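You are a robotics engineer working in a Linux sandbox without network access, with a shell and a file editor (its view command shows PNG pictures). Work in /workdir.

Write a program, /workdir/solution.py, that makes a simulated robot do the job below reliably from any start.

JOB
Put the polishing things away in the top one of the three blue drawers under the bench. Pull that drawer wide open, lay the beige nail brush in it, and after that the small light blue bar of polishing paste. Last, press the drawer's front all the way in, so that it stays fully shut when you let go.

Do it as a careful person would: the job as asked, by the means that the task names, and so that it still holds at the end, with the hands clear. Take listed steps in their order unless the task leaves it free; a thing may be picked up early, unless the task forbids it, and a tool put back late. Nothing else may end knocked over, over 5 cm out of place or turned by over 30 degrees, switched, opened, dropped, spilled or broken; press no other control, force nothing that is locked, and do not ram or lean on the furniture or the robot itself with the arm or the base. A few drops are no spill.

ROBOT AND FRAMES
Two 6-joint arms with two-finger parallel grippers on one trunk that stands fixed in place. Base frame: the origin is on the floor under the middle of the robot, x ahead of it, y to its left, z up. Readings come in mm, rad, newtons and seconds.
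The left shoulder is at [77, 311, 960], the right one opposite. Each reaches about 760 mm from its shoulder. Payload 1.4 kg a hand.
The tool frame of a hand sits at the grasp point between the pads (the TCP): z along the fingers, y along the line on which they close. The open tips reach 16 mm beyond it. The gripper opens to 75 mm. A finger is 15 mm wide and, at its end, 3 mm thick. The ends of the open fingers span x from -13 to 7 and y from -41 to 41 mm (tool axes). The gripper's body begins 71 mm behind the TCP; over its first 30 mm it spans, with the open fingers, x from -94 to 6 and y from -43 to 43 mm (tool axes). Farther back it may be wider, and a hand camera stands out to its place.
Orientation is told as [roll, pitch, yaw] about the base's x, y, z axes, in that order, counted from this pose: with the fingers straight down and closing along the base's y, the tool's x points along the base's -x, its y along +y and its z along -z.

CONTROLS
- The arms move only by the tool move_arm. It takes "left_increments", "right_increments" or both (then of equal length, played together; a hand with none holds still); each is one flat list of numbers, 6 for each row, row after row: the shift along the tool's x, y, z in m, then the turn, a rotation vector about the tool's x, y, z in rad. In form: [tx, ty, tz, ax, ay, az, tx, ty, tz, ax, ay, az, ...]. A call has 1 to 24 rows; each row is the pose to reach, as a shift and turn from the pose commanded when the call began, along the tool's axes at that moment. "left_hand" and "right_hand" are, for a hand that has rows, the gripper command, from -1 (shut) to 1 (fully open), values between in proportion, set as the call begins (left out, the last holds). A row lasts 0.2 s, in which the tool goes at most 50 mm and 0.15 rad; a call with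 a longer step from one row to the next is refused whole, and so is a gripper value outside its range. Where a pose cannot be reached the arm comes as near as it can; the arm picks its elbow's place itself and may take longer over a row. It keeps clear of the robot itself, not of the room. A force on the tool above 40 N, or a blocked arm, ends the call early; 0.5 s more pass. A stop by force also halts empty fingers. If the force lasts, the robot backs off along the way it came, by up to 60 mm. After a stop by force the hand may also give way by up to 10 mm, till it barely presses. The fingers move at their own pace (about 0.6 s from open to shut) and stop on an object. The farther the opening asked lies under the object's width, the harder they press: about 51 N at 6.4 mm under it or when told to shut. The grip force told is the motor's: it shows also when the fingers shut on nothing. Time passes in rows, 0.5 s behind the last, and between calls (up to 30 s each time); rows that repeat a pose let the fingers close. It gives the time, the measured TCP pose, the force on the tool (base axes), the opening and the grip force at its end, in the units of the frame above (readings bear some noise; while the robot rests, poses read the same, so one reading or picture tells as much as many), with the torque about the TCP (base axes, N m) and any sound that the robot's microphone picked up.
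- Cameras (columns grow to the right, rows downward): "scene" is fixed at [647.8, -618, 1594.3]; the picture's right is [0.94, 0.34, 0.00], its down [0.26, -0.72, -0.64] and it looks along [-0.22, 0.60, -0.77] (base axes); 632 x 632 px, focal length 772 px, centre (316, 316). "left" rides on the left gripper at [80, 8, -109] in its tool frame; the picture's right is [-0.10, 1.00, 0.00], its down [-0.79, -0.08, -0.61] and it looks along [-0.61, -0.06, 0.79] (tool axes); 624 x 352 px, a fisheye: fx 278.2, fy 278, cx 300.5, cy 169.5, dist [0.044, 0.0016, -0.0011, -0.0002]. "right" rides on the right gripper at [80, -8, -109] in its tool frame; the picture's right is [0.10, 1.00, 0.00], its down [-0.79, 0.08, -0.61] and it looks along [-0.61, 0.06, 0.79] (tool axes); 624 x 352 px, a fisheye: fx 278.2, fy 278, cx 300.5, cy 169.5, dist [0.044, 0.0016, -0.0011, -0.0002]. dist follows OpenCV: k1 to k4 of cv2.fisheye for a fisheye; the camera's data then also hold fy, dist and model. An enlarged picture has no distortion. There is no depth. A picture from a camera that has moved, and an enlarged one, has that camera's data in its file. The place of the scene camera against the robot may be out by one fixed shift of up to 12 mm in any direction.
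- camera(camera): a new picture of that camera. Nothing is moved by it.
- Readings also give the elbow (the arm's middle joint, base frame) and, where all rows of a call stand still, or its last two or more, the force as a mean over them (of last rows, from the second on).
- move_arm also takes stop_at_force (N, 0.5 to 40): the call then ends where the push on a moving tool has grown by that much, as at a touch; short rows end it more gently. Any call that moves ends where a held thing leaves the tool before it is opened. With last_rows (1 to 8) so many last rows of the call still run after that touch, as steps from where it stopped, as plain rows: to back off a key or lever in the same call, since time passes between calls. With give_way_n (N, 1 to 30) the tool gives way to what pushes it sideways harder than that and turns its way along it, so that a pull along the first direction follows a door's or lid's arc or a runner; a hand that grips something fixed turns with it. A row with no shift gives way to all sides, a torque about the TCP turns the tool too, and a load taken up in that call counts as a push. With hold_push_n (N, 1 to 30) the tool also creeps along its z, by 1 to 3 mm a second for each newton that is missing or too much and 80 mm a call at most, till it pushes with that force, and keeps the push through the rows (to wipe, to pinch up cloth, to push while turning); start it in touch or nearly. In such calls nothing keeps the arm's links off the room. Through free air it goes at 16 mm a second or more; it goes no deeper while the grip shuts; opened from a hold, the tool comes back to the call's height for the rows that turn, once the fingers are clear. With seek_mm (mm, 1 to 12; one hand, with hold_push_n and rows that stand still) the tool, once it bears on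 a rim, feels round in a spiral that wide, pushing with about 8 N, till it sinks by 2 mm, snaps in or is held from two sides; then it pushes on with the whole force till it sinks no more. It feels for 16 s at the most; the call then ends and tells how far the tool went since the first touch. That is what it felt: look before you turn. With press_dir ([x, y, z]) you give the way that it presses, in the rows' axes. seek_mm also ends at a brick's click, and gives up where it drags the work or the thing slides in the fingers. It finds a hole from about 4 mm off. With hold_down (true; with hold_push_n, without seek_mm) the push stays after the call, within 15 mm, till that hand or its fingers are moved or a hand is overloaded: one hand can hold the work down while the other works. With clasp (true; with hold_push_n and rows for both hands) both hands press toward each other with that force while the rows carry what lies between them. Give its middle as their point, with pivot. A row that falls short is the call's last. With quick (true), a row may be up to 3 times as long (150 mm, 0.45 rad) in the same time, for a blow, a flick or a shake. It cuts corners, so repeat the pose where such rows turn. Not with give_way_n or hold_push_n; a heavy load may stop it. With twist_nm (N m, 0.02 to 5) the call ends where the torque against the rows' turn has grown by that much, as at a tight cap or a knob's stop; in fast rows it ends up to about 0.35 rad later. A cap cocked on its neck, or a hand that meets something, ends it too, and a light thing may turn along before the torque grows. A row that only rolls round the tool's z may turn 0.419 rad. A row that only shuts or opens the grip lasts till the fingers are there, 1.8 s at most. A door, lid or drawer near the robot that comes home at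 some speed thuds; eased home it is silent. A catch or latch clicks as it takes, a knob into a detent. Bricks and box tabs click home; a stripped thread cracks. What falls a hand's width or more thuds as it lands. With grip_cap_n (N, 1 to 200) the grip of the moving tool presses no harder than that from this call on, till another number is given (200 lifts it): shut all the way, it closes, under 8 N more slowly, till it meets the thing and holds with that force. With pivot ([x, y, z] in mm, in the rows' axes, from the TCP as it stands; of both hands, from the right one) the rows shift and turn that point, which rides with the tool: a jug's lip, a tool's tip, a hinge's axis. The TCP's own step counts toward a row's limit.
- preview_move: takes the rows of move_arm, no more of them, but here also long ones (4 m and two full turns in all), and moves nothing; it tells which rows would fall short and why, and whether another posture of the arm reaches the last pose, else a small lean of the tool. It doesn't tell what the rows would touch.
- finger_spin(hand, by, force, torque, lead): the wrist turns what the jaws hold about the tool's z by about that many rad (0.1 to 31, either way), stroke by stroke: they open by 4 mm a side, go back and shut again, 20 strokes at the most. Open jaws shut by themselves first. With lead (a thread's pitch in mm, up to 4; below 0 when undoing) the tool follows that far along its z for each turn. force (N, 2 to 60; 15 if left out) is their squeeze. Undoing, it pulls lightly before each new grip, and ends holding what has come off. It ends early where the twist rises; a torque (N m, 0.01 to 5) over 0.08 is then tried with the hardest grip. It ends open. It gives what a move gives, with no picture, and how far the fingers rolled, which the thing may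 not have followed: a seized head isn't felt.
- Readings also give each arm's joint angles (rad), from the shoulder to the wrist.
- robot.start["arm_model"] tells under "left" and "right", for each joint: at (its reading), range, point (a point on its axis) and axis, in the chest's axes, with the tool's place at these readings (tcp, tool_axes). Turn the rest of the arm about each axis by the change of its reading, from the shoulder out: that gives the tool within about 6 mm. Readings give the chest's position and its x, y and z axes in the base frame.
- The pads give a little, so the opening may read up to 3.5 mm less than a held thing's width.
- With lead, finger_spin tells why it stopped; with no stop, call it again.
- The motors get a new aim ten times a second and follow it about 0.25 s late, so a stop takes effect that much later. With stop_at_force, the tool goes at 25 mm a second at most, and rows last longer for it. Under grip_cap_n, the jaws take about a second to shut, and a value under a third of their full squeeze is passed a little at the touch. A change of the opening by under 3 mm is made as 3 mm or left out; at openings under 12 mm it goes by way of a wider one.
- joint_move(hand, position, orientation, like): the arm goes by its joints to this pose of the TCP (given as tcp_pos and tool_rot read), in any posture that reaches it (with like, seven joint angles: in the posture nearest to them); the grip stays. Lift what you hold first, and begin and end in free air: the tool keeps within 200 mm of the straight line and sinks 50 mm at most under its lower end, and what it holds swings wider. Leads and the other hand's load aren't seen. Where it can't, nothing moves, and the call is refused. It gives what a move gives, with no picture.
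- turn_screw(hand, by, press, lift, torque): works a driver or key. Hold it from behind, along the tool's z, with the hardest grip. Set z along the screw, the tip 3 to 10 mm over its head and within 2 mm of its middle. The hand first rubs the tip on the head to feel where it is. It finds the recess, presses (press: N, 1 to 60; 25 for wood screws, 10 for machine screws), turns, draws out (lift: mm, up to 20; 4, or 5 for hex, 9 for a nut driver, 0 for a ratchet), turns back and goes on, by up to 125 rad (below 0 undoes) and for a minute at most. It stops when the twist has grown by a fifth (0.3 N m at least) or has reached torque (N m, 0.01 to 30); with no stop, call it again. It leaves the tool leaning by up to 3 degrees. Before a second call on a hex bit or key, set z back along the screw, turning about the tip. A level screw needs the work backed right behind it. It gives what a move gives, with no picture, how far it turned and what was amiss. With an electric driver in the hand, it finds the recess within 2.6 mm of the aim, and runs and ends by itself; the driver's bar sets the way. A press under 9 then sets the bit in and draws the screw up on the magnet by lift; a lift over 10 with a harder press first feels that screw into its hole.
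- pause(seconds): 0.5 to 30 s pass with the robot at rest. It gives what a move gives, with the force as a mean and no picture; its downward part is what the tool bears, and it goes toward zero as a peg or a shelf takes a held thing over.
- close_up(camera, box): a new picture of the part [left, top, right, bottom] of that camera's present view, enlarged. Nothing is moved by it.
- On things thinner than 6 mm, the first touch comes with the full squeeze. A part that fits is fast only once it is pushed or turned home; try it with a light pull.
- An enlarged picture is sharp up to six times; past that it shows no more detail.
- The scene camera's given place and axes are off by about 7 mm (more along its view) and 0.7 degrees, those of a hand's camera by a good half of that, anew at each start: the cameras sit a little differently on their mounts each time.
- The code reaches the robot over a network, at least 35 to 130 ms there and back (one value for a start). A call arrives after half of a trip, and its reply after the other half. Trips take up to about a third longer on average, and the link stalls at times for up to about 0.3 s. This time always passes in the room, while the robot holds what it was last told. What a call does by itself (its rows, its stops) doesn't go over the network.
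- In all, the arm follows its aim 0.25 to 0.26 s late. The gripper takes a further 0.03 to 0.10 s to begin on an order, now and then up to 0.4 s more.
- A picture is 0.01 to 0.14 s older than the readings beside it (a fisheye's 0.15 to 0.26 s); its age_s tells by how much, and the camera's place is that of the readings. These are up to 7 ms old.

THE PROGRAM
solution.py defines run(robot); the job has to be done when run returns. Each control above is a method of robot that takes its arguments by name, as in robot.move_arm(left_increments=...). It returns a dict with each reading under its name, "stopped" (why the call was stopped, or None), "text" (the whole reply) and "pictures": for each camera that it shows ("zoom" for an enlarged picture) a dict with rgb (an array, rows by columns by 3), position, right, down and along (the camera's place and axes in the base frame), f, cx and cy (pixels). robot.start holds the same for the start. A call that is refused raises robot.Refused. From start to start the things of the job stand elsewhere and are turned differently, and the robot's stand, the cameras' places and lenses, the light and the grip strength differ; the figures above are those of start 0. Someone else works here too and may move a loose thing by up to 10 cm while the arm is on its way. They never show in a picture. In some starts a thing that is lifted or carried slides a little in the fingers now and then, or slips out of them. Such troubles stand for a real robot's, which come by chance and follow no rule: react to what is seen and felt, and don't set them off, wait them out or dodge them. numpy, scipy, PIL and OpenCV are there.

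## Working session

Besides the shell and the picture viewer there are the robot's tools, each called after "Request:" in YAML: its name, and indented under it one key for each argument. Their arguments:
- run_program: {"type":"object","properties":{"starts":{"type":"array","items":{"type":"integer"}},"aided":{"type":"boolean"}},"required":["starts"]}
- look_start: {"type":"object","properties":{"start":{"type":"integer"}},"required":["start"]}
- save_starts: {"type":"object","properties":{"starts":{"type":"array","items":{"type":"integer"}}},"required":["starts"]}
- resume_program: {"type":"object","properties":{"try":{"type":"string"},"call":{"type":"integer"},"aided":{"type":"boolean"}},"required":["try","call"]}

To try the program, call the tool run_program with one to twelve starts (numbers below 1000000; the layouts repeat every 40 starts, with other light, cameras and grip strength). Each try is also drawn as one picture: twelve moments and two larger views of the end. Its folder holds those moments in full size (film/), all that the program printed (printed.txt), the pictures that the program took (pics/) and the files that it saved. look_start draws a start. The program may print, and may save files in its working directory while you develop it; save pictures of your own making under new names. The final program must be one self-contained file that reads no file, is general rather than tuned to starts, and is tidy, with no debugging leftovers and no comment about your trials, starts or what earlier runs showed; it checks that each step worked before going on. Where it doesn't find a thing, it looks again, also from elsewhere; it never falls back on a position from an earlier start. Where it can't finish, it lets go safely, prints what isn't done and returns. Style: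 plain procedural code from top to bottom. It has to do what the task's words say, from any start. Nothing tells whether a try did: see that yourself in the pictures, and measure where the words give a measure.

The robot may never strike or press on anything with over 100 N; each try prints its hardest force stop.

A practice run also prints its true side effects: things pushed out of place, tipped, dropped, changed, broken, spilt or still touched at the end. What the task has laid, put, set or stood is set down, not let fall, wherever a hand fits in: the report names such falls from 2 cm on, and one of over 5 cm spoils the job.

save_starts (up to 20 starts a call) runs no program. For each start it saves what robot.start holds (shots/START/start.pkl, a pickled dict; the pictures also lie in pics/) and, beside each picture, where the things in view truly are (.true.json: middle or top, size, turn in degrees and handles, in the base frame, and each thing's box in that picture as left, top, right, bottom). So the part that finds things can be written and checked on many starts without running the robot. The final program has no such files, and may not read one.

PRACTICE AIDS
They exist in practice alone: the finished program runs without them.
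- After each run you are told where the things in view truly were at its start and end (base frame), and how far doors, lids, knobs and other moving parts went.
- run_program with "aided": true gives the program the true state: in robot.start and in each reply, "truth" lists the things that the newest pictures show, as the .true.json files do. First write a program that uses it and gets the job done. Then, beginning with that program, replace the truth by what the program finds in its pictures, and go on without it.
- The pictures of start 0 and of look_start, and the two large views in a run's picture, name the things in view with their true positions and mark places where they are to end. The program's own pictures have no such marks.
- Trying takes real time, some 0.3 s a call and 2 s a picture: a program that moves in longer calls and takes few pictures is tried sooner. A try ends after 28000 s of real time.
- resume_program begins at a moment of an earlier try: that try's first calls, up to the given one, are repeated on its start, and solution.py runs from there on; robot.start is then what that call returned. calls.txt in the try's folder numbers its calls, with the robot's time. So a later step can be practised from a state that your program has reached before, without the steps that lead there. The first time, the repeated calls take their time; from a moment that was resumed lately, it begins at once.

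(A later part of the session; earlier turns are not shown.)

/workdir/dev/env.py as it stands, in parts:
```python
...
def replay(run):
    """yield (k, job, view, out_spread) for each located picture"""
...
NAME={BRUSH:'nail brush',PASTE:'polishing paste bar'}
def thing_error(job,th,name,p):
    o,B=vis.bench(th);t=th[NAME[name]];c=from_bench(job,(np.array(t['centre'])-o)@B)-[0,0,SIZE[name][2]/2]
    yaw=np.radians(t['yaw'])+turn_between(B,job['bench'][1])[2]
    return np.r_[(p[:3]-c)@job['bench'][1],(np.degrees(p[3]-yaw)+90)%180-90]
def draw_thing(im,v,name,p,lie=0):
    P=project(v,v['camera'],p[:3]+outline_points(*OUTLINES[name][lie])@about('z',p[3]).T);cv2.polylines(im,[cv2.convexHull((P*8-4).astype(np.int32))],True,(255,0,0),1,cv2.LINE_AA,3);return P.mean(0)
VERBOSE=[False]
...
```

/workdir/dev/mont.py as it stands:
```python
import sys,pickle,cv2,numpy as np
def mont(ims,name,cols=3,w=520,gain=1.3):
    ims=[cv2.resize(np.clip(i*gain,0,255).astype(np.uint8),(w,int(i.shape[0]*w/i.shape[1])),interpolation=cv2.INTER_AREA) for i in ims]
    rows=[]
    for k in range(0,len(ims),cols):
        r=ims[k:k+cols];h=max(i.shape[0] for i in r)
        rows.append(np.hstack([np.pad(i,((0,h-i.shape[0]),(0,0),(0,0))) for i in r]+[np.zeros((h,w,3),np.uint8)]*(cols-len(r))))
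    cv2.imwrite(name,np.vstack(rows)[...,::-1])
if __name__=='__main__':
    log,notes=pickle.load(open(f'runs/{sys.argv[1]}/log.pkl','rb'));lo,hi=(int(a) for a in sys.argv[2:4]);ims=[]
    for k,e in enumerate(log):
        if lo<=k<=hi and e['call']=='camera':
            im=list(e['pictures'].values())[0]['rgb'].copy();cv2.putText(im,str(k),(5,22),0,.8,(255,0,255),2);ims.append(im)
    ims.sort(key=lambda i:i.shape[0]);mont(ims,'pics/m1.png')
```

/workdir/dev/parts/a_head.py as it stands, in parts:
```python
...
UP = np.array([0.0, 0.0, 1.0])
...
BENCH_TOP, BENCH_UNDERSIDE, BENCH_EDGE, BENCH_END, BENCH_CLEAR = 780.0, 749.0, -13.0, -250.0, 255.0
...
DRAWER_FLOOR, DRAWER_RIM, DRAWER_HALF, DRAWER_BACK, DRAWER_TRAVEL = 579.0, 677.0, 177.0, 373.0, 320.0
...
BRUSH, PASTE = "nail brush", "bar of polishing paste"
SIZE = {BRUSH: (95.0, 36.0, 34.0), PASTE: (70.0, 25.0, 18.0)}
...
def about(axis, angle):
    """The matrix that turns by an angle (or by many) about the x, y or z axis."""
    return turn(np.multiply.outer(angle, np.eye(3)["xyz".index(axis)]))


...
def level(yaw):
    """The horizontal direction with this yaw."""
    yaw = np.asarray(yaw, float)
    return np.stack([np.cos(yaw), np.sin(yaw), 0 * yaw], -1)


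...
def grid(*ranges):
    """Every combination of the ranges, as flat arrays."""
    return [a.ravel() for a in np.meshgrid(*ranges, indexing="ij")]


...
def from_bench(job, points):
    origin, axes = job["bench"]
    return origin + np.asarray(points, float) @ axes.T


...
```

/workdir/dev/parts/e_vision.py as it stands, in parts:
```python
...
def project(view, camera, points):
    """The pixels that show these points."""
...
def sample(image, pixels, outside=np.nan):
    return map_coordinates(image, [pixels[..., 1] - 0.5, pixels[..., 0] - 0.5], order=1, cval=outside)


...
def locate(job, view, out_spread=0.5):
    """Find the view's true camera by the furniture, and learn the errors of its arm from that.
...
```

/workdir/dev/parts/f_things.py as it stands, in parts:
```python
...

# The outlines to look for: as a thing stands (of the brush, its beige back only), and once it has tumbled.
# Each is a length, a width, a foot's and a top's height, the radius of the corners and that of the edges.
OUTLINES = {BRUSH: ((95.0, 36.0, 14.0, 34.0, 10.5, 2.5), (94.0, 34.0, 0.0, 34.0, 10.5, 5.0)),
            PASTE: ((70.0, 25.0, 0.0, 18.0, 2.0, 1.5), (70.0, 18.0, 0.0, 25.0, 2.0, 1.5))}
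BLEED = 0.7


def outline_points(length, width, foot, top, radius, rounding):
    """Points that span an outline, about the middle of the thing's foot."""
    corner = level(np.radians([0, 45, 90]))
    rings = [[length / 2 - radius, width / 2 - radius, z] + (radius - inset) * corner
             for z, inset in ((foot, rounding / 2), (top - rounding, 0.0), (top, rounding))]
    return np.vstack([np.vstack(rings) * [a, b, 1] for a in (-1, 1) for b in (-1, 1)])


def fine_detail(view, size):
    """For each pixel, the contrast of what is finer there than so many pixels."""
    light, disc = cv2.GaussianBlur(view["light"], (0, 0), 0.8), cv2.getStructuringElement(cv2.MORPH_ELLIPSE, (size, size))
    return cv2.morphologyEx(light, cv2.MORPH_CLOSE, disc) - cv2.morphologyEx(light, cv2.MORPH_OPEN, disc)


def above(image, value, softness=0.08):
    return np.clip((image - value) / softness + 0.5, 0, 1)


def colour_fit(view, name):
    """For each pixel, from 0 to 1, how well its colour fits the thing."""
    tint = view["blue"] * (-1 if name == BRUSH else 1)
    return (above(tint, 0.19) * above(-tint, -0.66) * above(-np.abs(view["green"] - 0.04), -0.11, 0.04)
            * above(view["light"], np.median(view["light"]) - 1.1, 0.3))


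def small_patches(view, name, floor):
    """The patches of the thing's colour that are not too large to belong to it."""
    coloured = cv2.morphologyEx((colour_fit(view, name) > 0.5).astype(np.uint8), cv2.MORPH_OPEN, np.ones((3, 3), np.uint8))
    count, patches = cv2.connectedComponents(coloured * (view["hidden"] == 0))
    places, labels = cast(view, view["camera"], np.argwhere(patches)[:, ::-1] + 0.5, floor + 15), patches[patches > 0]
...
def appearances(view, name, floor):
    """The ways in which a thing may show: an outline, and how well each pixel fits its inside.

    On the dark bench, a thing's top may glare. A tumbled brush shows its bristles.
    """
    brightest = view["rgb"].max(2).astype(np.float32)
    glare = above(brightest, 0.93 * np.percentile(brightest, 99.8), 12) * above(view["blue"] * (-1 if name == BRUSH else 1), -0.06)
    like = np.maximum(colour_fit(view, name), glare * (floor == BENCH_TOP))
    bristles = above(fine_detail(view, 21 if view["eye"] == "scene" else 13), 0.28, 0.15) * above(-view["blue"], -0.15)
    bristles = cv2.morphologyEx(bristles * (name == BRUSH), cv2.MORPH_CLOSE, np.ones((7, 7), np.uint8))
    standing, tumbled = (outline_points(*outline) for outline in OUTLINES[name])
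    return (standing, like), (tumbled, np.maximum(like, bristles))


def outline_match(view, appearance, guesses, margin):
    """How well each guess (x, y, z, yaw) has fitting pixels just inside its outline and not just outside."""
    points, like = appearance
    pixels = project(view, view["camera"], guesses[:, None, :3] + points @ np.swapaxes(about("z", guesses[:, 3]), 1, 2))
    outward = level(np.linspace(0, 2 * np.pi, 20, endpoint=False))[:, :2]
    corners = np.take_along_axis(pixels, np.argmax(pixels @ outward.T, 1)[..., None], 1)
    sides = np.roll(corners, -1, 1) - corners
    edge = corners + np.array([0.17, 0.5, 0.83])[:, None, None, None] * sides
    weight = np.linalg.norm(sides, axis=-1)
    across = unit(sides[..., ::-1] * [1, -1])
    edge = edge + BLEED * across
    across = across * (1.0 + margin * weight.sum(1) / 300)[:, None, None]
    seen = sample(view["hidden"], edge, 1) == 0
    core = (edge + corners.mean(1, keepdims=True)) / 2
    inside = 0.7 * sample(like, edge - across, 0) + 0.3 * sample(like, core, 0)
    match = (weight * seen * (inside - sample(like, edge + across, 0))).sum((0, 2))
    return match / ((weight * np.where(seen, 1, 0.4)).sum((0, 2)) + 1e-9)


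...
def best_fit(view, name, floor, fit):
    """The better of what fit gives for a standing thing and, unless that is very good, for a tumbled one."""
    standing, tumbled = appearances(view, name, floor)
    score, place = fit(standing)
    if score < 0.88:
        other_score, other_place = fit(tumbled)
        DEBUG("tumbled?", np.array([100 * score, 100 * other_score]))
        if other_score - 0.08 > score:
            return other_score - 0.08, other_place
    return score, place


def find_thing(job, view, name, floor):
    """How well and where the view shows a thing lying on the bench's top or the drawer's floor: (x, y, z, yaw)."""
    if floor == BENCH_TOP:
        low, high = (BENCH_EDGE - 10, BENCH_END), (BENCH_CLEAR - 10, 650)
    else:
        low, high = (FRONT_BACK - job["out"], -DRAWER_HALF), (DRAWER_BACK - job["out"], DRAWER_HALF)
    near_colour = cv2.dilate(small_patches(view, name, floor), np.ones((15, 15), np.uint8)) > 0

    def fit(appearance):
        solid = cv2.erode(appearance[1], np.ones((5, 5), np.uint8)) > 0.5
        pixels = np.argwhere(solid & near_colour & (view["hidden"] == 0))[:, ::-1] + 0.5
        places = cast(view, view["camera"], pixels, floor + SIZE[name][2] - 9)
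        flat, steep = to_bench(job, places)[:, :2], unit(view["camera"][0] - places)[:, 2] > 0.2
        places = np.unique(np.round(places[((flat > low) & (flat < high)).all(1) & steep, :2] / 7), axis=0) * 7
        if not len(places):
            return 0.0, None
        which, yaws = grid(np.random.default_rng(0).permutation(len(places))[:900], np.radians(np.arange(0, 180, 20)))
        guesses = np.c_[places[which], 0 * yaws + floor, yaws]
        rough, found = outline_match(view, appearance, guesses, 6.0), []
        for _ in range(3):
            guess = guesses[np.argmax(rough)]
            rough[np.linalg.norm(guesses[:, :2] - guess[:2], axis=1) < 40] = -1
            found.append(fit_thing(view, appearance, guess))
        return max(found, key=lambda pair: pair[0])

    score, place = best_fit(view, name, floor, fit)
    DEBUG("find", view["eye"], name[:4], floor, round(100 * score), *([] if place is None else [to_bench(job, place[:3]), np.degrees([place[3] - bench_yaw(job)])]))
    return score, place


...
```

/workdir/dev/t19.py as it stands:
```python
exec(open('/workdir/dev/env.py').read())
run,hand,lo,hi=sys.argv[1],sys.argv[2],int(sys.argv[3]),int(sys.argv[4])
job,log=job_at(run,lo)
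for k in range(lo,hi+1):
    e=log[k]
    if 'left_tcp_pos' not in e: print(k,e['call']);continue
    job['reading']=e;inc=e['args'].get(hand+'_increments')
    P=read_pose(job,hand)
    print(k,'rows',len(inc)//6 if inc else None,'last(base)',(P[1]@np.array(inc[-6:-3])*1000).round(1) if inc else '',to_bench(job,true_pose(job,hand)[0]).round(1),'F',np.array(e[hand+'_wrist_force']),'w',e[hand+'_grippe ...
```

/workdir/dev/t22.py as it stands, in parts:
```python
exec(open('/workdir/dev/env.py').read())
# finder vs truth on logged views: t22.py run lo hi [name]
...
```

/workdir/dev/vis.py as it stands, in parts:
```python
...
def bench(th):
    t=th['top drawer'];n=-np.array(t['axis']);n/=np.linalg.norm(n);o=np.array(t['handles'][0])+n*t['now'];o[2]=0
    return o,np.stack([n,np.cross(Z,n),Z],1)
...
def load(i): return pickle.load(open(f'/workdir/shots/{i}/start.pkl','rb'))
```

```bash
cd /workdir; f() { echo "== $1"; awk -v a=$2 -v b=$3 '$1>=a && $1<=b' runs/013_start$1/debug.txt | grep -E "plan|still|!!|gripped|laid|after|find $4" | grep -vE " 0$" | cut -c1-170; }; f 52 51 112 "(left|right|scene) nail 780"; f 52 167 200 "(left|right|scene) bar  579"; f 57 61 165 "xx"
```

```text
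== 52
 51 !! fumble False (0.9, 10) true [ 96. 155. 798.] rel [  7.1  43.7 -44.7] yaw-tool -0 tilt 90 z [780.0, 816.0]
 51 after true [ 96. 155. 798.] rel [  7.1  43.7 -44.7] yaw-tool -0 tilt 90 z [780.0, 816.0]
 53 find scene nail 780.0 73 [100.7 158.3 780.1] [123.7]
 55 find left nail 780.0 63 [110.5 158.3 783.1] [118.5]
 55 plan PUSH left cost 17.1 [-90. -40.   0.   0.   0.  69. -30.] at [111. 158. 783.] 119 true [100. 166. 798.] rel [ 58.7  12.6 -70.9] yaw-tool -23 tilt 90 z [780.0, 816
 58 still 0.65 [-6.8  9.5  4.6] [11.4]
 74 find left nail 780.0 68 [ 87.6 157.8 780.1] [125.4]
 74 plan left cost 5.0 lean 60 skew 24 along -23 slack 7 at [ 88. 158. 780.] 125 true [ 87. 164. 798.] rel [ 68.4  83.7 -71.7] yaw-tool -0 tilt 90 z [780.0, 816.0]
 77 still 0.49 [-13.9  15.4   8.7] [5.5]
 79 find left nail 780.0 70 [ 98.7 156.  784.8] [122.8]
 79 plan left cost 7.9 lean 60 skew 24 along -38 slack 8 at [ 99. 156. 785.] 123 true [ 87. 164. 798.] rel [ 58.6  10.3 -60.4] yaw-tool -23 tilt 90 z [780.0, 816.0]
 82 still 0.56 [-4.8 -1.2  3.2] [-2.]
 90 gripped 33.6 20.1 true [ 99. 175. 798.] rel [27.   3.9 -2.7] yaw-tool 0 tilt 85 z [778.0, 817.0]
 92 !! slipped 5.5 [ 72.1 186.7 842.7] true [ 95. 182. 798.] rel [ 21.8   8.7 -44.7] yaw-tool -1 tilt 90 z [780.0, 816.0]
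 92 after true [ 95. 182. 798.] rel [ 21.8   8.7 -44.7] yaw-tool -1 tilt 90 z [780.0, 816.0]
 94 find scene nail 780.0 71 [ 96.6 177.1 780.2] [145.5]
 96 find left nail 780.0 82 [236.3 400.3 782.2] [93.3]
 96 plan NONE true [ 95. 182. 798.] rel [ 60.7  11.2 -69.6] yaw-tool -8 tilt 90 z [780.0, 816.0]
 98 find left nail 780.0 64 [118.7 171.7 776.8] [140.4]
 98 plan left cost 8.0 lean 64 skew 16 along -30 slack 11 at [119. 172. 777.] 140 true [ 95. 182. 798.] rel [  17.1 -192.9  -75.7] yaw-tool -38 tilt 90 z [780.0, 816.0]
101 still 0.55 [-2.8  4.  -2.9] [4.3]
108 !! landed 21.565556344954757 [-25.6, 4.6, 21.0]
108 gripped 75.0 0.1 true [ 96. 182. 798.] rel [  5.2 -14.1 -18.1] yaw-tool -11 tilt 90 z [780.0, 816.0]
108 !! not held 75.0 true [ 96. 182. 798.] rel [  5.2 -14.1 -18.1] yaw-tool -11 tilt 90 z [780.0, 816.0]
111 after true [ 96. 182. 798.] rel [ 10.6  -8.  -58.4] yaw-tool -9 tilt 90 z [780.0, 816.0]
== 52
167 !! fumble True (0.9, 90) true [-67. -31. 588.] rel [  17.7  120.1 -135.6] yaw-tool 57 tilt 0 z [579.0, 597.0]
167 after true [-67. -31. 588.] rel [  17.7  120.1 -135.6] yaw-tool 57 tilt 0 z [579.0, 597.0]
170 find scene bar  579.0 58 [-63.6 -38.  577.6] [-20.8]
172 find right bar  579.0 100 [-62.4 -33.4 575.9] [159.7]
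172 plan right cost 0.8 lean 44 skew 16 along -6 slack 17 at [-62. -33. 576.] 160 true [-67. -31. 588.] rel [  61.    -2.7 -115.4] yaw-tool -15 tilt 0 z [579.0, 597.0]
175 still 0.99 [ 5.2 -2.1 -1.1] [-0.7]
186 gripped 24.6 19.1 true [-64. -31. 588.] rel [-6.7  0.4 -6.2] yaw-tool -0 tilt 0 z [579.0, 597.0]
197 laid 25.0 [ 1.6 -0.1  3.5] [1.3, 2.7, 8.4] true [-167.  -45.  588.] rel [-9.4  2.4 -8.8] yaw-tool 1 tilt 0 z [579.0, 598.0]
200 after true [-169.  -45.  588.] rel [  7.    3.9 -63.5] yaw-tool 1 tilt 0 z [579.0, 597.0]
== 57
 61 !! fumble True (-1.3, 120) true [-183.1 -102.5  605. ] rel [  51.9  -23.5 -161.7] yaw-tool -5 tilt 87 z [575.0, 635.0]
 61 after true [-183.1 -102.5  605. ] rel [  51.9  -23.5 -161.7] yaw-tool -5 tilt 87 z [575.0, 635.0]
 66 plan right cost 0.9 lean 24 skew -8 along -8 slack 13 at [-183. -125.  574.] 111 true [-183.1 -102.5  605. ] rel [  22.1    9.9 -110.3] yaw-tool -43 tilt 87 z [575.0,
 69 still 0.48 [1.  0.4 1.4] [-10.3]
 78 gripped 33.8 16.1 true [-178.2 -101.8  605. ] rel [-17.4   1.6   5.4] yaw-tool 0 tilt 90 z [576.0, 635.0]
 87 laid 33.8 [ 2.5 -0.7 -1.9] [-4.8, -2.7, 5.0] true [-104.7  -79.2  604. ] rel [-17.7   0.    4. ] yaw-tool 0 tilt 89 z [576.0, 631.0]
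 90 after true [-106.8  -79.9  597. ] rel [  0.7  -4.2 -65.6] yaw-tool 0 tilt 90 z [579.0, 615.0]
 91 still 0.32 [-1.7 -4.6  0.1] [2.3]
 93 plan right cost 2.7 lean 36 skew 8 along 15 slack 12 at [-97. -87. 576.] 18 true [-106.8  -79.9  597. ] rel [  49.9   -9.8 -100.1] yaw-tool 0 tilt 90 z [579.0, 615.0]
 93 !! left as it is True 2
 96 plan left cost 0.0 lean 32 skew 0 along 0 slack 19 at [143. 166. 781.] 40 true [140.  165.5 789. ] rel [ 36.1   6.8 -86.2] yaw-tool 11 tilt 0 z [780.0, 798.0]
 99 still 1.0 [ 0.2  4.8 -0.2] [-0.9]
106 gripped 24.7 17.0 true [140. 164. 789.] rel [-6.9 -1.6 -7.3] yaw-tool 1 tilt 0 z [780.0, 798.0]
113 !! fumble True (0.9, 120) true [-185.3  -69.3  588. ] rel [  38.     2.6 -158.4] yaw-tool 23 tilt 0 z [579.0, 597.0]
113 after true [-185.3  -69.3  588. ] rel [  38.     2.6 -158.4] yaw-tool 23 tilt 0 z [579.0, 597.0]
119 plan left cost 2.6 lean 44 skew 0 along -6 slack 20 at [-192.  -84.  577.] -70 true [-185.3  -69.3  588. ] rel [ 127.6    2.2 -147.4] yaw-tool 19 tilt 0 z [579.0, 597
122 still 0.83 [1.8 2.9 4.8] [1.2]
127 !! landed 1.4121676159586514 [-6.8, 6.9, 15.1]
127 gripped 74.6 0.0 true [-186.7  -69.3  588. ] rel [-3.2  3.8 -9.7] yaw-tool 1 tilt 0 z [579.0, 597.0]
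127 !! not held 74.6 true [-186.7  -69.3  588. ] rel [-3.2  3.8 -9.7] yaw-tool 1 tilt 0 z [579.0, 597.0]
130 after true [-186.7  -69.3  588. ] rel [ -3.9   5.5 -80.3] yaw-tool 1 tilt 0 z [579.0, 597.0]
135 plan right cost 0.5 lean 40 skew -8 along -6 slack 19 at [-184.  -65.  576.] 111 true [-186.7  -69.3  588. ] rel [  52.3  -11.  -192.3] yaw-tool 27 tilt 0 z [579.0, 5
139 still 1.0 [ -2.8 -11.9   0.7] [-0.6]
150 gripped 24.7 16.6 true [-186.7  -69.3  588. ] rel [-4.4  2.7 -5.9] yaw-tool -0 tilt 0 z [579.0, 597.0]
161 laid 24.7 [ 2.7 -1.2  2. ] [-2.8, 1.3, 12.3] true [-186.7  -38.2  588. ] rel [-5.4  1.4 -7.7] yaw-tool -0 tilt 1 z [579.0, 598.0]
164 after true [-186.7  -38.2  588. ] rel [ 17.    6.5 -66.5] yaw-tool 1 tilt 0 z [579.0, 597.0]
165 still 0.99 [ 4.   5.  -0.3] [0.5]
```

```bash
cd /workdir; f() { echo "== $1"; awk -v a=$2 -v b=$3 '$1>=a && $1<=b' runs/013_start$1/debug.txt | grep -E "plan|still|!!|gripped|lifted|down|laid|find $4" | grep -vE " 0$" | cut -c1-170; }; f 56 54 160 "(left|right|scene) nail 780"; python3 dev/t19.py 013_start56 right 116 120;  python3 dev/t19.py 013_start52 left 88 92; f 55 51 123 "(left|right|scene) nail 780" | head -12; f 54 56 140 "(left|right|scene) nail 780"
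```

```text
== 56
 54 !! fumble False (1.3, 10) true [150.6 229.8 797. ] rel [ -3.8 142.2 -67.4] yaw-tool 6 tilt 77 z [776.0, 819.0]
 56 find scene nail 780.0 82 [144.8 217.4 780. ] [180.7]
 58 find right nail 780.0 67 [159.6 229.6 777.7] [183.]
 58 plan PUSH right cost 12.6 [ 11. -27.   0.  36. -15.  64. -60.] at [160. 230. 778.] 183 true [150.6 229.8 797. ] rel [ 71.8   2.4 -72.9] yaw-tool -8 tilt 77 z [776.0, 
 61 still 0.7 [-12.1  -2.9   5.8] [4.4]
 67 down [ 0.9  0.7 -0. ] [-9.6, -0.5, 2.9]
 73 find right nail 780.0 46 [209.4 221.6 776.6] [37.4]
 75 find right nail 780.0 62 [175.3 201.2 779.8] [38.4]
 75 plan right cost 7.0 lean 52 skew 0 along -38 slack 13 at [175. 201. 780.] 38 true [164.8 200.1 798. ] rel [ 146.5   -6.6 -131.1] yaw-tool -15 tilt 90 z [780.0, 816.0]
 78 still 0.56 [ 1.3  9.3 -4.4] [1.2]
 89 down [1.5 1.2 8.1] [-13.9, 3.8, 6.8]
 89 gripped 75.0 0.0 true [164.8 200.1 798. ] rel [21.7  0.5 -8.6] yaw-tool -1 tilt 90 z [780.0, 816.0]
 89 lifted 75.0 true [164.8 200.1 798. ] rel [21.7  0.5 -8.6] yaw-tool -1 tilt 90 z [780.0, 816.0]
 89 !! not held 75.0 true [164.8 200.1 798. ] rel [21.7  0.5 -8.6] yaw-tool -1 tilt 90 z [780.0, 816.0]
 94 find right nail 780.0 14 [-11.4 290.  780.1] [47.5]
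 96 find right nail 780.0 71 [174.4 201.8 781.3] [37.]
 96 plan right cost 6.3 lean 52 skew 0 along -38 slack 13 at [174. 202. 781.] 37 true [164.8 200.1 798. ] rel [ 142.    -4.3 -130. ] yaw-tool -19 tilt 90 z [780.0, 816.0]
 99 still 0.43 [-4.2  2.7  1.4] [3.]
101 find right nail 780.0 44 [174.5 191.4 779.2] [216.1]
103 find right nail 780.0 69 [173.  199.5 779.1] [37.4]
103 plan right cost 6.5 lean 52 skew 0 along -38 slack 13 at [173. 199. 779.] 37 true [164.8 200.1 798. ] rel [ 145.8   -3.2 -134.6] yaw-tool -13 tilt 90 z [780.0, 816.0]
106 still 0.51 [ 2.9  3.5 -4. ] [9.1]
116 down [3.  2.6 7.5] [-5.9, 0.7, 7.5]
118 gripped 33.6 16.1 true [166.9 202.2 798. ] rel [24.1  2.3 -6.3] yaw-tool 1 tilt 86 z [779.0, 818.0]
119 lifted 33.6 true [159.1 195.9 818. ] rel [ 25.8   3.9 -14.9] yaw-tool 1 tilt 86 z [794.0, 843.0]
120 !! slipped 1.5 [ 99.9 180.  917.6] true [109.6 133.6 797. ] rel [ -34.3  -32.6 -120.6] yaw-tool -13 tilt 180 z [780.0, 814.0]
122 find scene nail 780.0 77 [100.8 130.3 779.7] [40.8]
124 find right nail 780.0 46 [ 94.3 123.2 776.5] [46.6]
126 find right nail 780.0 48 [ 79.3 104.3 780.3] [46.8]
128 find right nail 780.0 71 [107.4 135.1 776.5] [45.7]
128 plan right cost 0.3 lean 44 skew 0 along 0 slack 13 at [107. 135. 777.] 46 true [109.6 133.6 797. ] rel [  90.9   -6.9 -127.7] yaw-tool 27 tilt 180 z [780.0, 814.0]
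131 still 0.5 [-1.3 -4.8  2.1] [-0.6]
140 down [0.8 1.6 2.2] [-3.4, 2.1, 3.1]
142 gripped 35.5 16.1 true [109.6 135.1 797. ] rel [ 1.9 -0.2 -4.7] yaw-tool 1 tilt 180 z [780.0, 814.0]
143 lifted 35.5 true [102.5 130.8 825. ] rel [ 2.   0.5 -6.1] yaw-tool 1 tilt 177 z [806.0, 844.0]
152 laid 35.9 [ 1.8 -1.5 -1. ] [-1.2, -1.8, 6.9] true [-162.6  -60.8  596. ] rel [ 0.3  3.9 -3.8] yaw-tool 0 tilt 180 z [579.0, 613.0]
156 still 0.59 [ 4.3 -6.2  5.1] [1.8]
158 plan right cost 3.3 lean 72 skew 0 along -17 slack 19 at [ 85. 354. 786.] 31 true [ 71.4 347.2 789. ] rel [ 62.  -17.7 -65.1] yaw-tool 1 tilt 0 z [780.0, 798.0]
116 rows 1 last(base) [-2.7  0.1 -6.4] [148.1 181.8 805.5] F [-5.9  0.7  7.5] w 74.9 spare 9 {} 
117 rows 1 last(base) [0. 0. 0.] [149.7 184.9 804.2] F [-5.8  2.3  7. ] w 33.6 spare 9 {'grip_cap_n': 20.0, 'right_hand': -1.0} 
118 rows 1 last(base) [0. 0. 0.] [149.2 185.7 804.3] F [-2.6  1.   5.9] w 33.6 spare 9 {} 
119 rows 10 last(base) [12.6 -1.7 90.4] [141.1 177.  832.9] F [-6.3  1.9 -1.5] w 33.6 spare 4 {} 
120 rows 19 last(base) [-251.7    2.   -25.9] [ 99.9 180.  917.6] F [-4.6  1.4 -1.6] w 1.5 spare 19 {} stopped in row 6 (right hand): the held thing left the tool; the commanded pose is now the measured one
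88 rows 4 last(base) [ -3.    0.9 -23.6] [ 75.3 187.4 805.4] F [-6.1  1.6  3.5] w 75.0 spare 18 {} 
89 rows 1 last(base) [0. 0. 0.] [ 74.2 186.1 800.9] F [-9.7  1.5  0.7] w 33.6 spare 19 {'grip_cap_n': 20.0, 'left_hand': -1.0} 
90 rows 1 last(base) [0. 0. 0.] [ 74.3 186.6 800.7] F [-6.6  1.5  1.7] w 33.6 spare 19 {} 
91 rows 7 last(base) [ 4.4 -1.9 63.6] [ 71.8 187.7 842.2] F [16.9 -2.9 -2.2] w 34.3 spare 13 {} 
92 rows 13 last(base) [-176.5 -178.3   12.6] [ 72.1 186.7 842.7] F [-3.3  1.5 -0.4] w 5.5 spare 13 {} stopped in row 1 (left hand): the held thing left the tool; the commanded pose is now the measured one
== 55
 51 !! fumble False (1.3, 10) true [139.  36. 819.] rel [ 41.3 -14.2 -36.8] yaw-tool 9 tilt 89 z [775.0, 863.0]
 54 find scene nail 780.0 20 [174.5   3.7 780.3] [-2.1]
 56 find left nail 780.0 52 [153.    4.9 777.2] [50.3]
 59 find right nail 780.0 49 [169.7 -11.5 776.2] [87.9]
 61 find right nail 780.0 61 [180.1 -10.7 777.9] [72.4]
 61 plan PUSH right cost 65.3 [ 18.  -2.   0.  22.   0.  69. -60.] at [180. -11. 778.] 72 true [186.  -8. 797.] rel [ 171.3  -36.8 -131.5] yaw-tool 33 tilt 180 z [780.0, 
 64 still 0.63 [ 1.5  2.1 -4.6] [-0.6]
 68 down [-1.1 -0.1 -0. ] [-5.9, -3.2, 2.7]
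 74 find right nail 780.0 54 [181.  -20.8 780.2] [91.4]
 76 find right nail 780.0 63 [199.5  -7.9 777.9] [99.]
 76 plan NONE true [203.  -9. 797.] rel [ 175.7   -5.4 -115.8] yaw-tool 56 tilt 180 z [780.0, 814.0]
== 54
 56 !! fumble False (0.9, 10) true [245.4  38.9 797. ] rel [ 24.8  71.9 -44. ] yaw-tool -28 tilt 180 z [780.0, 814.0]
 59 find scene nail 780.0 72 [237.4  31.7 780.4] [55.9]
 68 find left nail 780.0 53 [198.8  45.8 780.3] [56.3]
 70 find left nail 780.0 64 [246.7  39.6 779.7] [54.3]
 70 plan PUSH left cost 26.9 [-90.  40.   0.   0.   0.  64.  30.] at [247.  40. 780.] 54 true [245.4  38.9 797. ] rel [ 93.   42.3 -58.7] yaw-tool -67 tilt 180 z [780.0, 
 73 still 0.52 [ 2.2 -3.2 -3.1] [6.3]
 81 down [ 0.8 -0.7  1.3] [8.1, -1.0, -0.3]
 87 find left nail 780.0 54 [154.4  88.7 778.6] [87.8]
 89 find left nail 780.0 49 [148.   95.  782.5] [82.9]
 91 find left nail 780.0 46 [159.9  93.  779.8] [96.2]
 93 find scene nail 780.0 69 [147.   73.5 778.5] [88.2]
102 find left nail 780.0 55 [149.2  80.8 779.4] [91.]
104 find left nail 780.0 73 [153.9  78.2 777.2] [87.]
104 plan left cost 8.4 lean 48 skew 8 along 0 slack 13 at [154.  78. 777.] 87 true [151.3  80.6 797. ] rel [ 63.9   8.7 -58. ] yaw-tool -34 tilt 180 z [780.0, 814.0]
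107 still 0.52 [ 2.3 -0.1 -1.9] [4.6]
114 down [ 0.5 -0.4 -2. ] [7.8, -1.7, 0.1]
116 gripped 35.7 18.5 true [154.1  80.6 797. ] rel [-2.8 -0.4  1.8] yaw-tool 0 tilt 180 z [780.0, 814.0]
117 lifted 35.7 true [154.1  83.4 836. ] rel [-3.8  0.5  0.5] yaw-tool -0 tilt 178 z [818.0, 855.0]
124 laid 35.7 [-0.1  0.6  0.3] [-6.2, 4.0, 3.1] true [-37.5  98.3 602. ] rel [0.1 1.8 1.3] yaw-tool -0 tilt 177 z [582.0, 621.0]
128 still 0.54 [ 4.6 -1.9 -2.8] [-2.8]
131 plan PUSH left cost 3.3 [-27.  13.   0. -50.   0.  24.   0.] at [ 65. 267. 776.] 89 true [ 59.4 272.9 789. ] rel [ 59.2   4.8 -64.6] yaw-tool -36 tilt 0 z [780.0, 798
134 still 0.88 [-2.5  3.5 -0.9] [1.2]
```

```bash
cd /workdir; python3 dev/t22.py 013_start53 74 100; cp pics/m1.png pics/m2.png; python3 dev/t22.py 013_start59 67 90; python3 -c "
import cv2,numpy as np
a,b=cv2.imread('pics/m2.png'),cv2.imread('pics/m1.png');cv2.imwrite('pics/m1.png',np.vstack([a[:600],b[:400]]))"
```

```text
76 scene tilt 180 score 43 [43.3 37.5] [-80.6 -43.2  -0.4 -66.9] dist 1230 0.2s
78 left none
81 right none
83 right tilt 180 score 64 [63.9 67. ] [-3.7 -0.6 -2.9 -1.4] dist 354 0.2s
87 left tilt 180 score 54 [46.4 61.7] [-6.8 -5.6 -1.2 -1.5] dist 254 0.2s
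89 left tilt 180 score 61 [46.4 68.6] [-4.8 -6.5 -2.3 -1. ] dist 282 0.2s
92 left tilt 180 score 49 [34.2 57.3] [-12.4   6.7  -1.2  -1.1] dist 163 0.2s
94 left tilt 180 score 49 [47.1 56.8] [-6.  -2.4 -1.7  0.1] dist 298 0.2s
96 left tilt 180 score 56 [55.7 64.4] [-5.1 -6.1 -0.8 -0.9] dist 331 0.2s
98 left tilt 180 score 28 [26.7 36.5] [-177.5  -35.6   -0.3  -73.5] dist 467 0.2s
100 scene tilt 180 score 44 [43.9 40.4] [-177.   -30.2   -0.3  -75.9] dist 1230 0.2s
69 scene tilt 153 score 47 [46.9 51. ] [ 0.3 10.1 -6.1  7.2] dist 1102 0.2s
71 left none
74 right none
76 right tilt 153 score 67 [55.4 74.9] [ 0.8 -7.3 -8.1  3.1] dist 369 0.2s
78 right tilt 153 score 50 [50.5 52.7] [ -9.7 -13.1  -6.7  14. ] dist 258 0.2s
80 right tilt 153 score 56 [56.2 56.9] [-53.5 -16.8  -7.1   6.9] dist 257 0.2s
82 right tilt 153 score 55 [55. 57.] [-60.7  -2.7  -3.7  10.2] dist 253 0.2s
85 left tilt 153 score 53 [52.9 55.8] [-57.8  -4.7  -4.7  11.7] dist 329 0.2s
88 right tilt 153 score 53 [53.2 48.2] [-52.9 -12.2  -4.9   9.7] dist 276 0.2s
90 right tilt 153 score 57 [53.4 64.7] [-16.7 -16.1  -6.3  13.3] dist 321 0.2s
```

View /workdir/pics/m1.png

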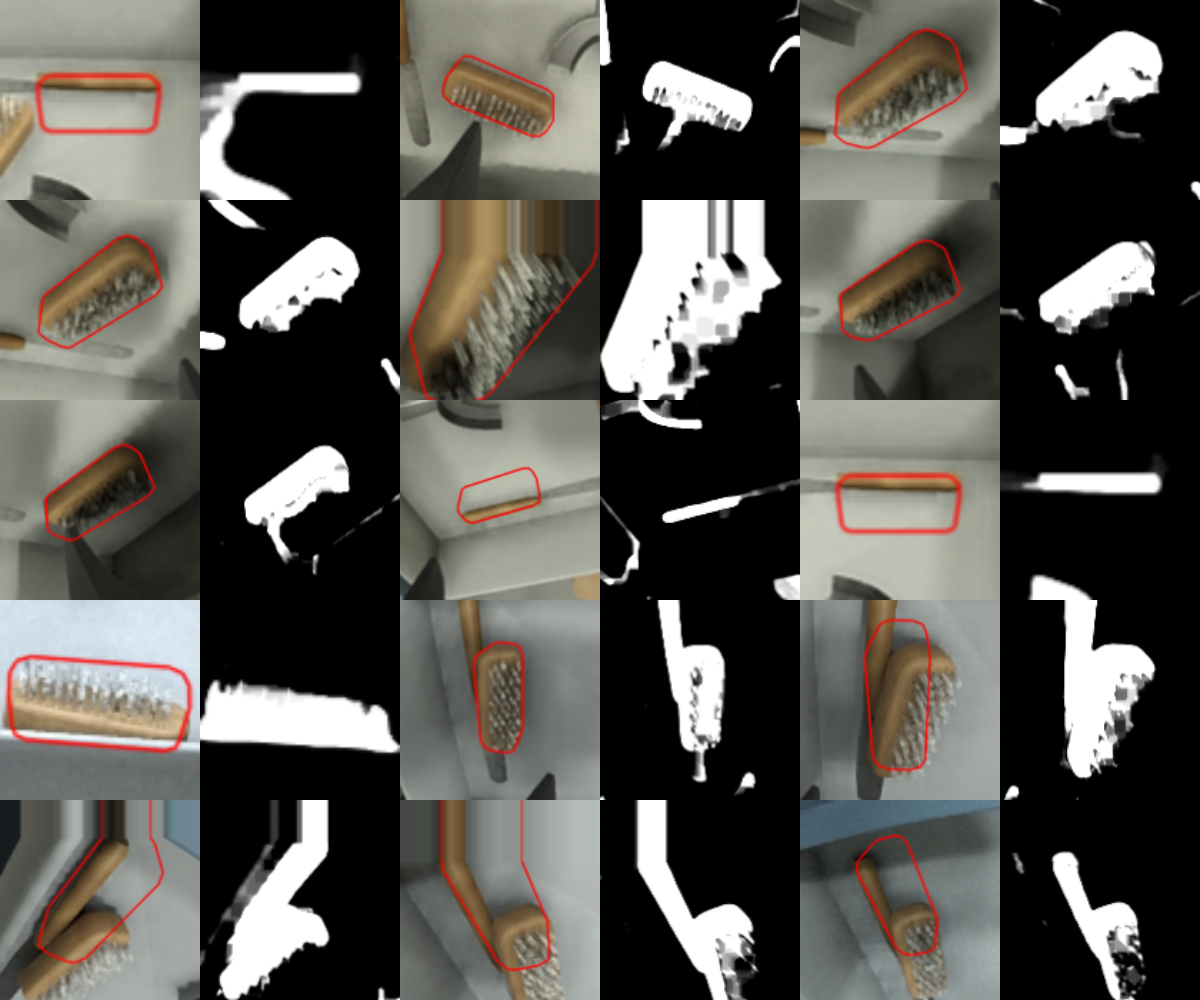

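```bash
cd /workdir; python3 - <<'E'
p='dev/parts/f_things.py';s=open(p).read()
i=s.index('# The outlines to look for');j=s.index('def fine_detail')
s=s[:i]+'''BLEED = 0.7


def rounded_block(length, width, foot, top, radius, rounding):
    """Points that span a block with round corners and a rounded top."""
    corner = level(np.radians([0, 45, 90]))
    rings = [[length / 2 - radius, width / 2 - radius, z] + (radius - inset) * corner
             for z, inset in ((foot, rounding / 2), (top - rounding, 0.0), (top, rounding))]
    return np.vstack([np.vstack(rings) * [a, b, 1] for a in (-1, 1) for b in (-1, 1)])


def outlines(name):
    """A thing's outline as it stands, and then for each way that it may have tumbled.

    Each is points about the middle of its foot, and how crisp the outline is at each of them.
    """
    length, width, height = SIZE[name]
    if name == BRUSH:
        solid, rolls = rounded_block(length, width, 14.0, height, 10.5, 2.5), (-np.pi / 2, np.pi / 2, np.pi)
        whole = np.vstack([solid, np.stack(grid([-BL, BL], [-BW, BW], [BZ]), 1)])
    else:
        solid, rolls = rounded_block(length, width, 0.0, height, 2.0, 1.5), (np.pi / 2,)
        whole = solid
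    crisp = np.where(np.arange(len(whole)) < len(solid), 1.0, CRISP)
    tumbled = [(whole - height / 2 * UP) @ about("x", roll).T + (height if roll == np.pi else width) / 2 * UP for roll in rolls]
    return [(solid, crisp)] + [(points, crisp) for points in tumbled]


BL,BW,BZ,CRISP=39,12,1,0.4


'''+s[j:]
s=s.replace('''    standing, tumbled = (outline_points(*outline) for outline in OUTLINES[name])
    return (standing, like), (tumbled, np.maximum(like, bristles))
''','''    standing, *tumbled = outlines(name)
    return [(*standing, like)] + [(*outline, np.maximum(like, bristles)) for outline in tumbled]
''')
s=s.replace("    points, like = appearance\n","    points, crisp, like = appearance\n")
s=s.replace('''    corners = np.take_along_axis(pixels, np.argmax(pixels @ outward.T, 1)[..., None], 1)
''','''    outermost = np.argmax(pixels @ outward.T, 1)
    corners = np.take_along_axis(pixels, outermost[..., None], 1)
''')
s=s.replace('''    seen = sample(view["hidden"], edge, 1) == 0
''','''    weight *= np.minimum(crisp[outermost], np.roll(crisp[outermost], -1, 1))
    seen = sample(view["hidden"], edge, 1) == 0
''')
s=s.replace("appearance[1], np.ones((5, 5)","appearance[2], np.ones((5, 5)")
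i=s.index('    standing, tumbled = appearances');j=s.index('def find_thing')
s=s[:i]+'''    standing, *tumbled = appearances(view, name, floor)
    fits = [fit(standing)]
    if fits[0][0] < 0.88:
        fits += [(score - 0.05, place) for score, place in map(fit, tumbled)]
        DEBUG("tumbled?", np.array([100 * f[0] for f in fits]))
    return max(fits, key=lambda pair: pair[0])


'''+s[j:]
open(p,'w').write(s)
p='dev/env.py';s=open(p).read()
s=s.replace("outline_points(*OUTLINES[name][lie])@","outlines(name)[lie][0]@")
open(p,'w').write(s)
E
cat > dev/t24.py <<'E'
exec(open('/workdir/dev/env.py').read())
# cache located views with a tumbled thing in sight
out=[]
for run in ['012_start50']+['013_start%d'%i for i in range(52,60)]:
    n=0
    for k,job,v,osp in replay(run):
        T=v['truth'].get(NAME[BRUSH])
        if T is None or T['tilt']<20 or job['out']<200 or BRUSH in job['laid']: continue
        locate(job,v,osp);th=dict({t['name']:t for t in v['log'][0]['truth']});th[NAME[BRUSH]]=T
        o,B=vis.bench(th);c=from_bench(job,(np.array(T['centre'])-o)@B);px=project(v,v['camera'],c)
        if sample(v['hidden'],px[None],1)[0] or np.linalg.norm(c-v['camera'][0])>450 and v['eye']!='scene': continue
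        n+=1
        if n>16: break
        v.pop('log');job.pop('reading');out.append((run,k,job,v,th))
pickle.dump(out,open('dev/tumbled.pkl','wb'));print(len(out))
E
python3 dev/t24.py
cat > dev/t25.py <<'E'
exec(open('/workdir/dev/env.py').read())
for a in sys.argv[1:]: exec(a)
last=[None];R=[];ims=[]
def DEBUG(*a):
    if a[0]=='tumbled?': last[0]=a[1]
for run,k,job,v,th in pickle.load(open('dev/tumbled.pkl','rb')):
    T=th[NAME[BRUSH]];floor=BENCH_TOP if T['centre'][2]>700 else DRAWER_FLOOR
    last[0]=None;sc,p=find_thing(job,v,BRUSH,floor)
    e=thing_error(job,th,BRUSH,p) if p is not None else np.full(4,999.)
    R.append((v['eye']=='scene',sc,np.hypot(*e[:2]),abs(e[3])))
    if 'LIST' in globals() and (sc<0.65 or np.hypot(*e[:2])>10 and v['eye']!='scene'):
        print(run[4:],k,v['eye'],'tilt',T['tilt'],floor,last[0],e)
        if p is not None and len(ims)<18:
            lie=int(np.argmax(last[0]));im=v['rgb'].copy();c=draw_thing(im,v,BRUSH,p,lie);L=np.repeat((255*appearances(v,BRUSH,floor)[1][2]).astype(np.uint8)[...,None],3,2)
            r=45 if v['eye']=='scene' else 90
            cut=lambda a:cv2.resize(cv2.getRectSubPix(a,(2*r,2*r),(float(c[0]),float(c[1]))),(180,180))
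            ims.append(np.hstack([cut(im),cut(L)]))
R=np.array(R);H=R[R[:,0]==0];S=R[R[:,0]==1]
print(sys.argv[1:],'hand',len(H),'score',np.percentile(H[:,1],[10,25,50,75])*100,'err',np.percentile(H[:,2],[50,75,90]),'yaw',np.percentile(H[:,3],[50,75,90]),'scene',len(S),np.percentile(S[:,1],[10,25,50,75])*100)
if ims:
    while len(ims)%3: ims.append(0*ims[0])
    cv2.imwrite('pics/m1.png',np.vstack([np.hstack(ims[i:i+3]) for i in range(0,len(ims),3)])[...,::-1])
E
python3 dev/t25.py LIST=1
```

```text
103
start50 78 scene tilt 90 780.0 [56.2 60.5 59.6 53.7] [ 12.7 -16.4  -0.4   2. ]
start50 100 scene tilt 90 780.0 [56.7 60.  56.9 44.4] [ 12.7 -16.4  -0.4   2. ]
start50 122 scene tilt 90 780.0 [56.1 59.1 56.5 52.5] [ 12.8 -16.6  -0.2   2. ]
start50 144 scene tilt 90 780.0 [56.1 60.2 58.  52.3] [ 12.7 -16.7  -0.1   2. ]
start52 77 left tilt 90 780.0 [ 0. -5. -5. -5.] [999. 999. 999. 999.]
start52 82 left tilt 90 780.0 [ 0. -5. -5. -5.] [999. 999. 999. 999.]
start52 101 left tilt 90 780.0 [ 0. -5. -5. -5.] [999. 999. 999. 999.]
start52 113 left tilt 90 780.0 [ 0. -5. -5. -5.] [999. 999. 999. 999.]
start52 118 left tilt 90 780.0 [ 0. -5. -5. -5.] [999. 999. 999. 999.]
start53 76 scene tilt 180 579.0 [43.3 41.1 43.9 46. ] [-1.6 30.   0.2 89. ]
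start53 87 left tilt 180 579.0 [46.4 55.2 58.3 76.2] [-5.3 -9.6 -2.9  1. ]
start53 92 left tilt 180 579.0 [34.2 61.7 58.  56.3] [-12.9   0.1  -1.7  -1.4]
start53 98 left tilt 180 579.0 [26.7 45.6 45.6 12.9] [-178.3  -30.9   -0.7  -74. ]
start53 100 scene tilt 180 579.0 [43.9 50.7 50.8 14.1] [-177.1  -28.    -0.1  -75.8]
start53 107 right tilt 180 579.0 [55.1 60.1 54.1 61.9] [ 3.9 -4.9 -0.2  4.4]
start53 111 right tilt 180 579.0 [51.7 59.2 51.  48.6] [ -1.4 -12.6   1.    2.5]
start54 73 left tilt 180 780.0 [52.6 36.9 56.  52.3] [-2.6 -2.   2.6 -2.8]
start54 89 left tilt 180 780.0 [39.  45.8 52.9 48.6] [-5.   9.9  1.6 -5.3]
start54 107 left tilt 180 780.0 [31.  54.5 43.4 45.9] [ 7.1 25.8  3.8  1.9]
start55 54 scene tilt 180 780.0 [12.4 39.9 45.  37. ] [-13.7  15.5  -1.7 -39.5]
start55 56 left tilt 180 780.0 [51.9 47.4 47.4 53.6] [-10.5   5.7   0.7 -15.6]
start55 59 right tilt 180 780.0 [48.8 42.4 41.7 75.3] [6.6 9.4 1.7 1.5]
start55 61 right tilt 180 780.0 [60.5 38.1 37.1 50.7] [-5.9 -2.7 -2.1 -0.6]
start55 64 right tilt 180 780.0 [54.1 46.9 47.9 63.8] [ 1.2  3.6  1.1 -0. ]
start55 84 right tilt 180 780.0 [55.4 37.  55.1 43.1] [-27.6 -15.3   0.3   2.8]
start55 92 right tilt 180 780.0 [65.2 66.1 42.9 47.8] [16.9  7.5  3.6  7.6]
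start56 58 right tilt 77 780.0 [67.3 59.3 57.4 70.8] [19.7  3.5  1.5 -1.5]
start56 75 right tilt 90 780.0 [59.3 59.9 59.9 63.5] [17.  10.6 -1.9  1.8]
start56 78 right tilt 90 780.0 [ 0. -5. -5. -5.] [999. 999. 999. 999.]
start56 94 right tilt 90 780.0 [14.5 10.4  9.2  2.4] [-176.1   89.9   -0.9   10.5]
start56 96 right tilt 90 780.0 [65.2 65.9 63.9 67.2] [10.   5.8 -2.6  2.3]
start56 99 right tilt 90 780.0 [ 0. -5. -5. -5.] [999. 999. 999. 999.]
start56 106 right tilt 90 780.0 [ 0. -5. -5. -5.] [999. 999. 999. 999.]
start56 124 right tilt 180 780.0 [46.5 49.7 48.1 54.8] [-1.1 14.2  1.8 16.6]
start56 126 right tilt 180 780.0 [47.9 47.6 39.2 36.4] [-30.3 -29.4   0.3   1.8]
start57 64 scene tilt 87 579.0 [44.2 60.5 64.6 62. ] [ 23.4 -39.9  -8.9  81.3]
start57 66 right tilt 87 579.0 [61.2 59.8 60.9 65.3] [ -0.1 -11.8  -9.1  -6. ]
start57 69 right tilt 87 579.0 [47.2 54.9 52.4 49. ] [  6.5 -48.1  -9.8   2.6]
start57 93 right tilt 90 579.0 [49.3 67.1 67.  63.1] [  8.2 -16.5  -2.5  -3. ]
start59 69 scene tilt 153 579.0 [46.9 57.8 62.4 61.2] [-1.3 11.2 -5.8  9.4]
start59 78 right tilt 153 579.0 [50.5 48.2 56.3 41.9] [ -4.8 -13.6  -5.6  12.6]
start59 80 right tilt 153 579.0 [56.2 57.2 57.  52.9] [-11.2 -22.3  -4.7   0.3]
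start59 82 right tilt 153 579.0 [55.  41.7 62.8 43.6] [-53.5  -3.8  -5.6  11.6]
start59 85 left tilt 153 579.0 [52.9 40.4 55.7 55. ] [-53.4  -5.9  -5.8  11. ]
start59 88 right tilt 153 579.0 [53.2 58.5 58.2 50.6] [  1.1 -10.8  -7.7  -5.2]
start59 90 right tilt 153 579.0 [53.4 55.4 70.8 67.4] [-19.9 -16.1  -5.2  10.1]
start59 92 right tilt 153 579.0 [51.6 51.1 55.3 47. ] [-34.5  -8.   -6.9  11.7]
['LIST=1'] hand 88 score [36.3 58.2 71.3 78.2] err [  7.7  18.5 186. ] yaw [ 2.1  6.2 33.8] scene 15 [47.9 59.5 62.4 78.4]
```

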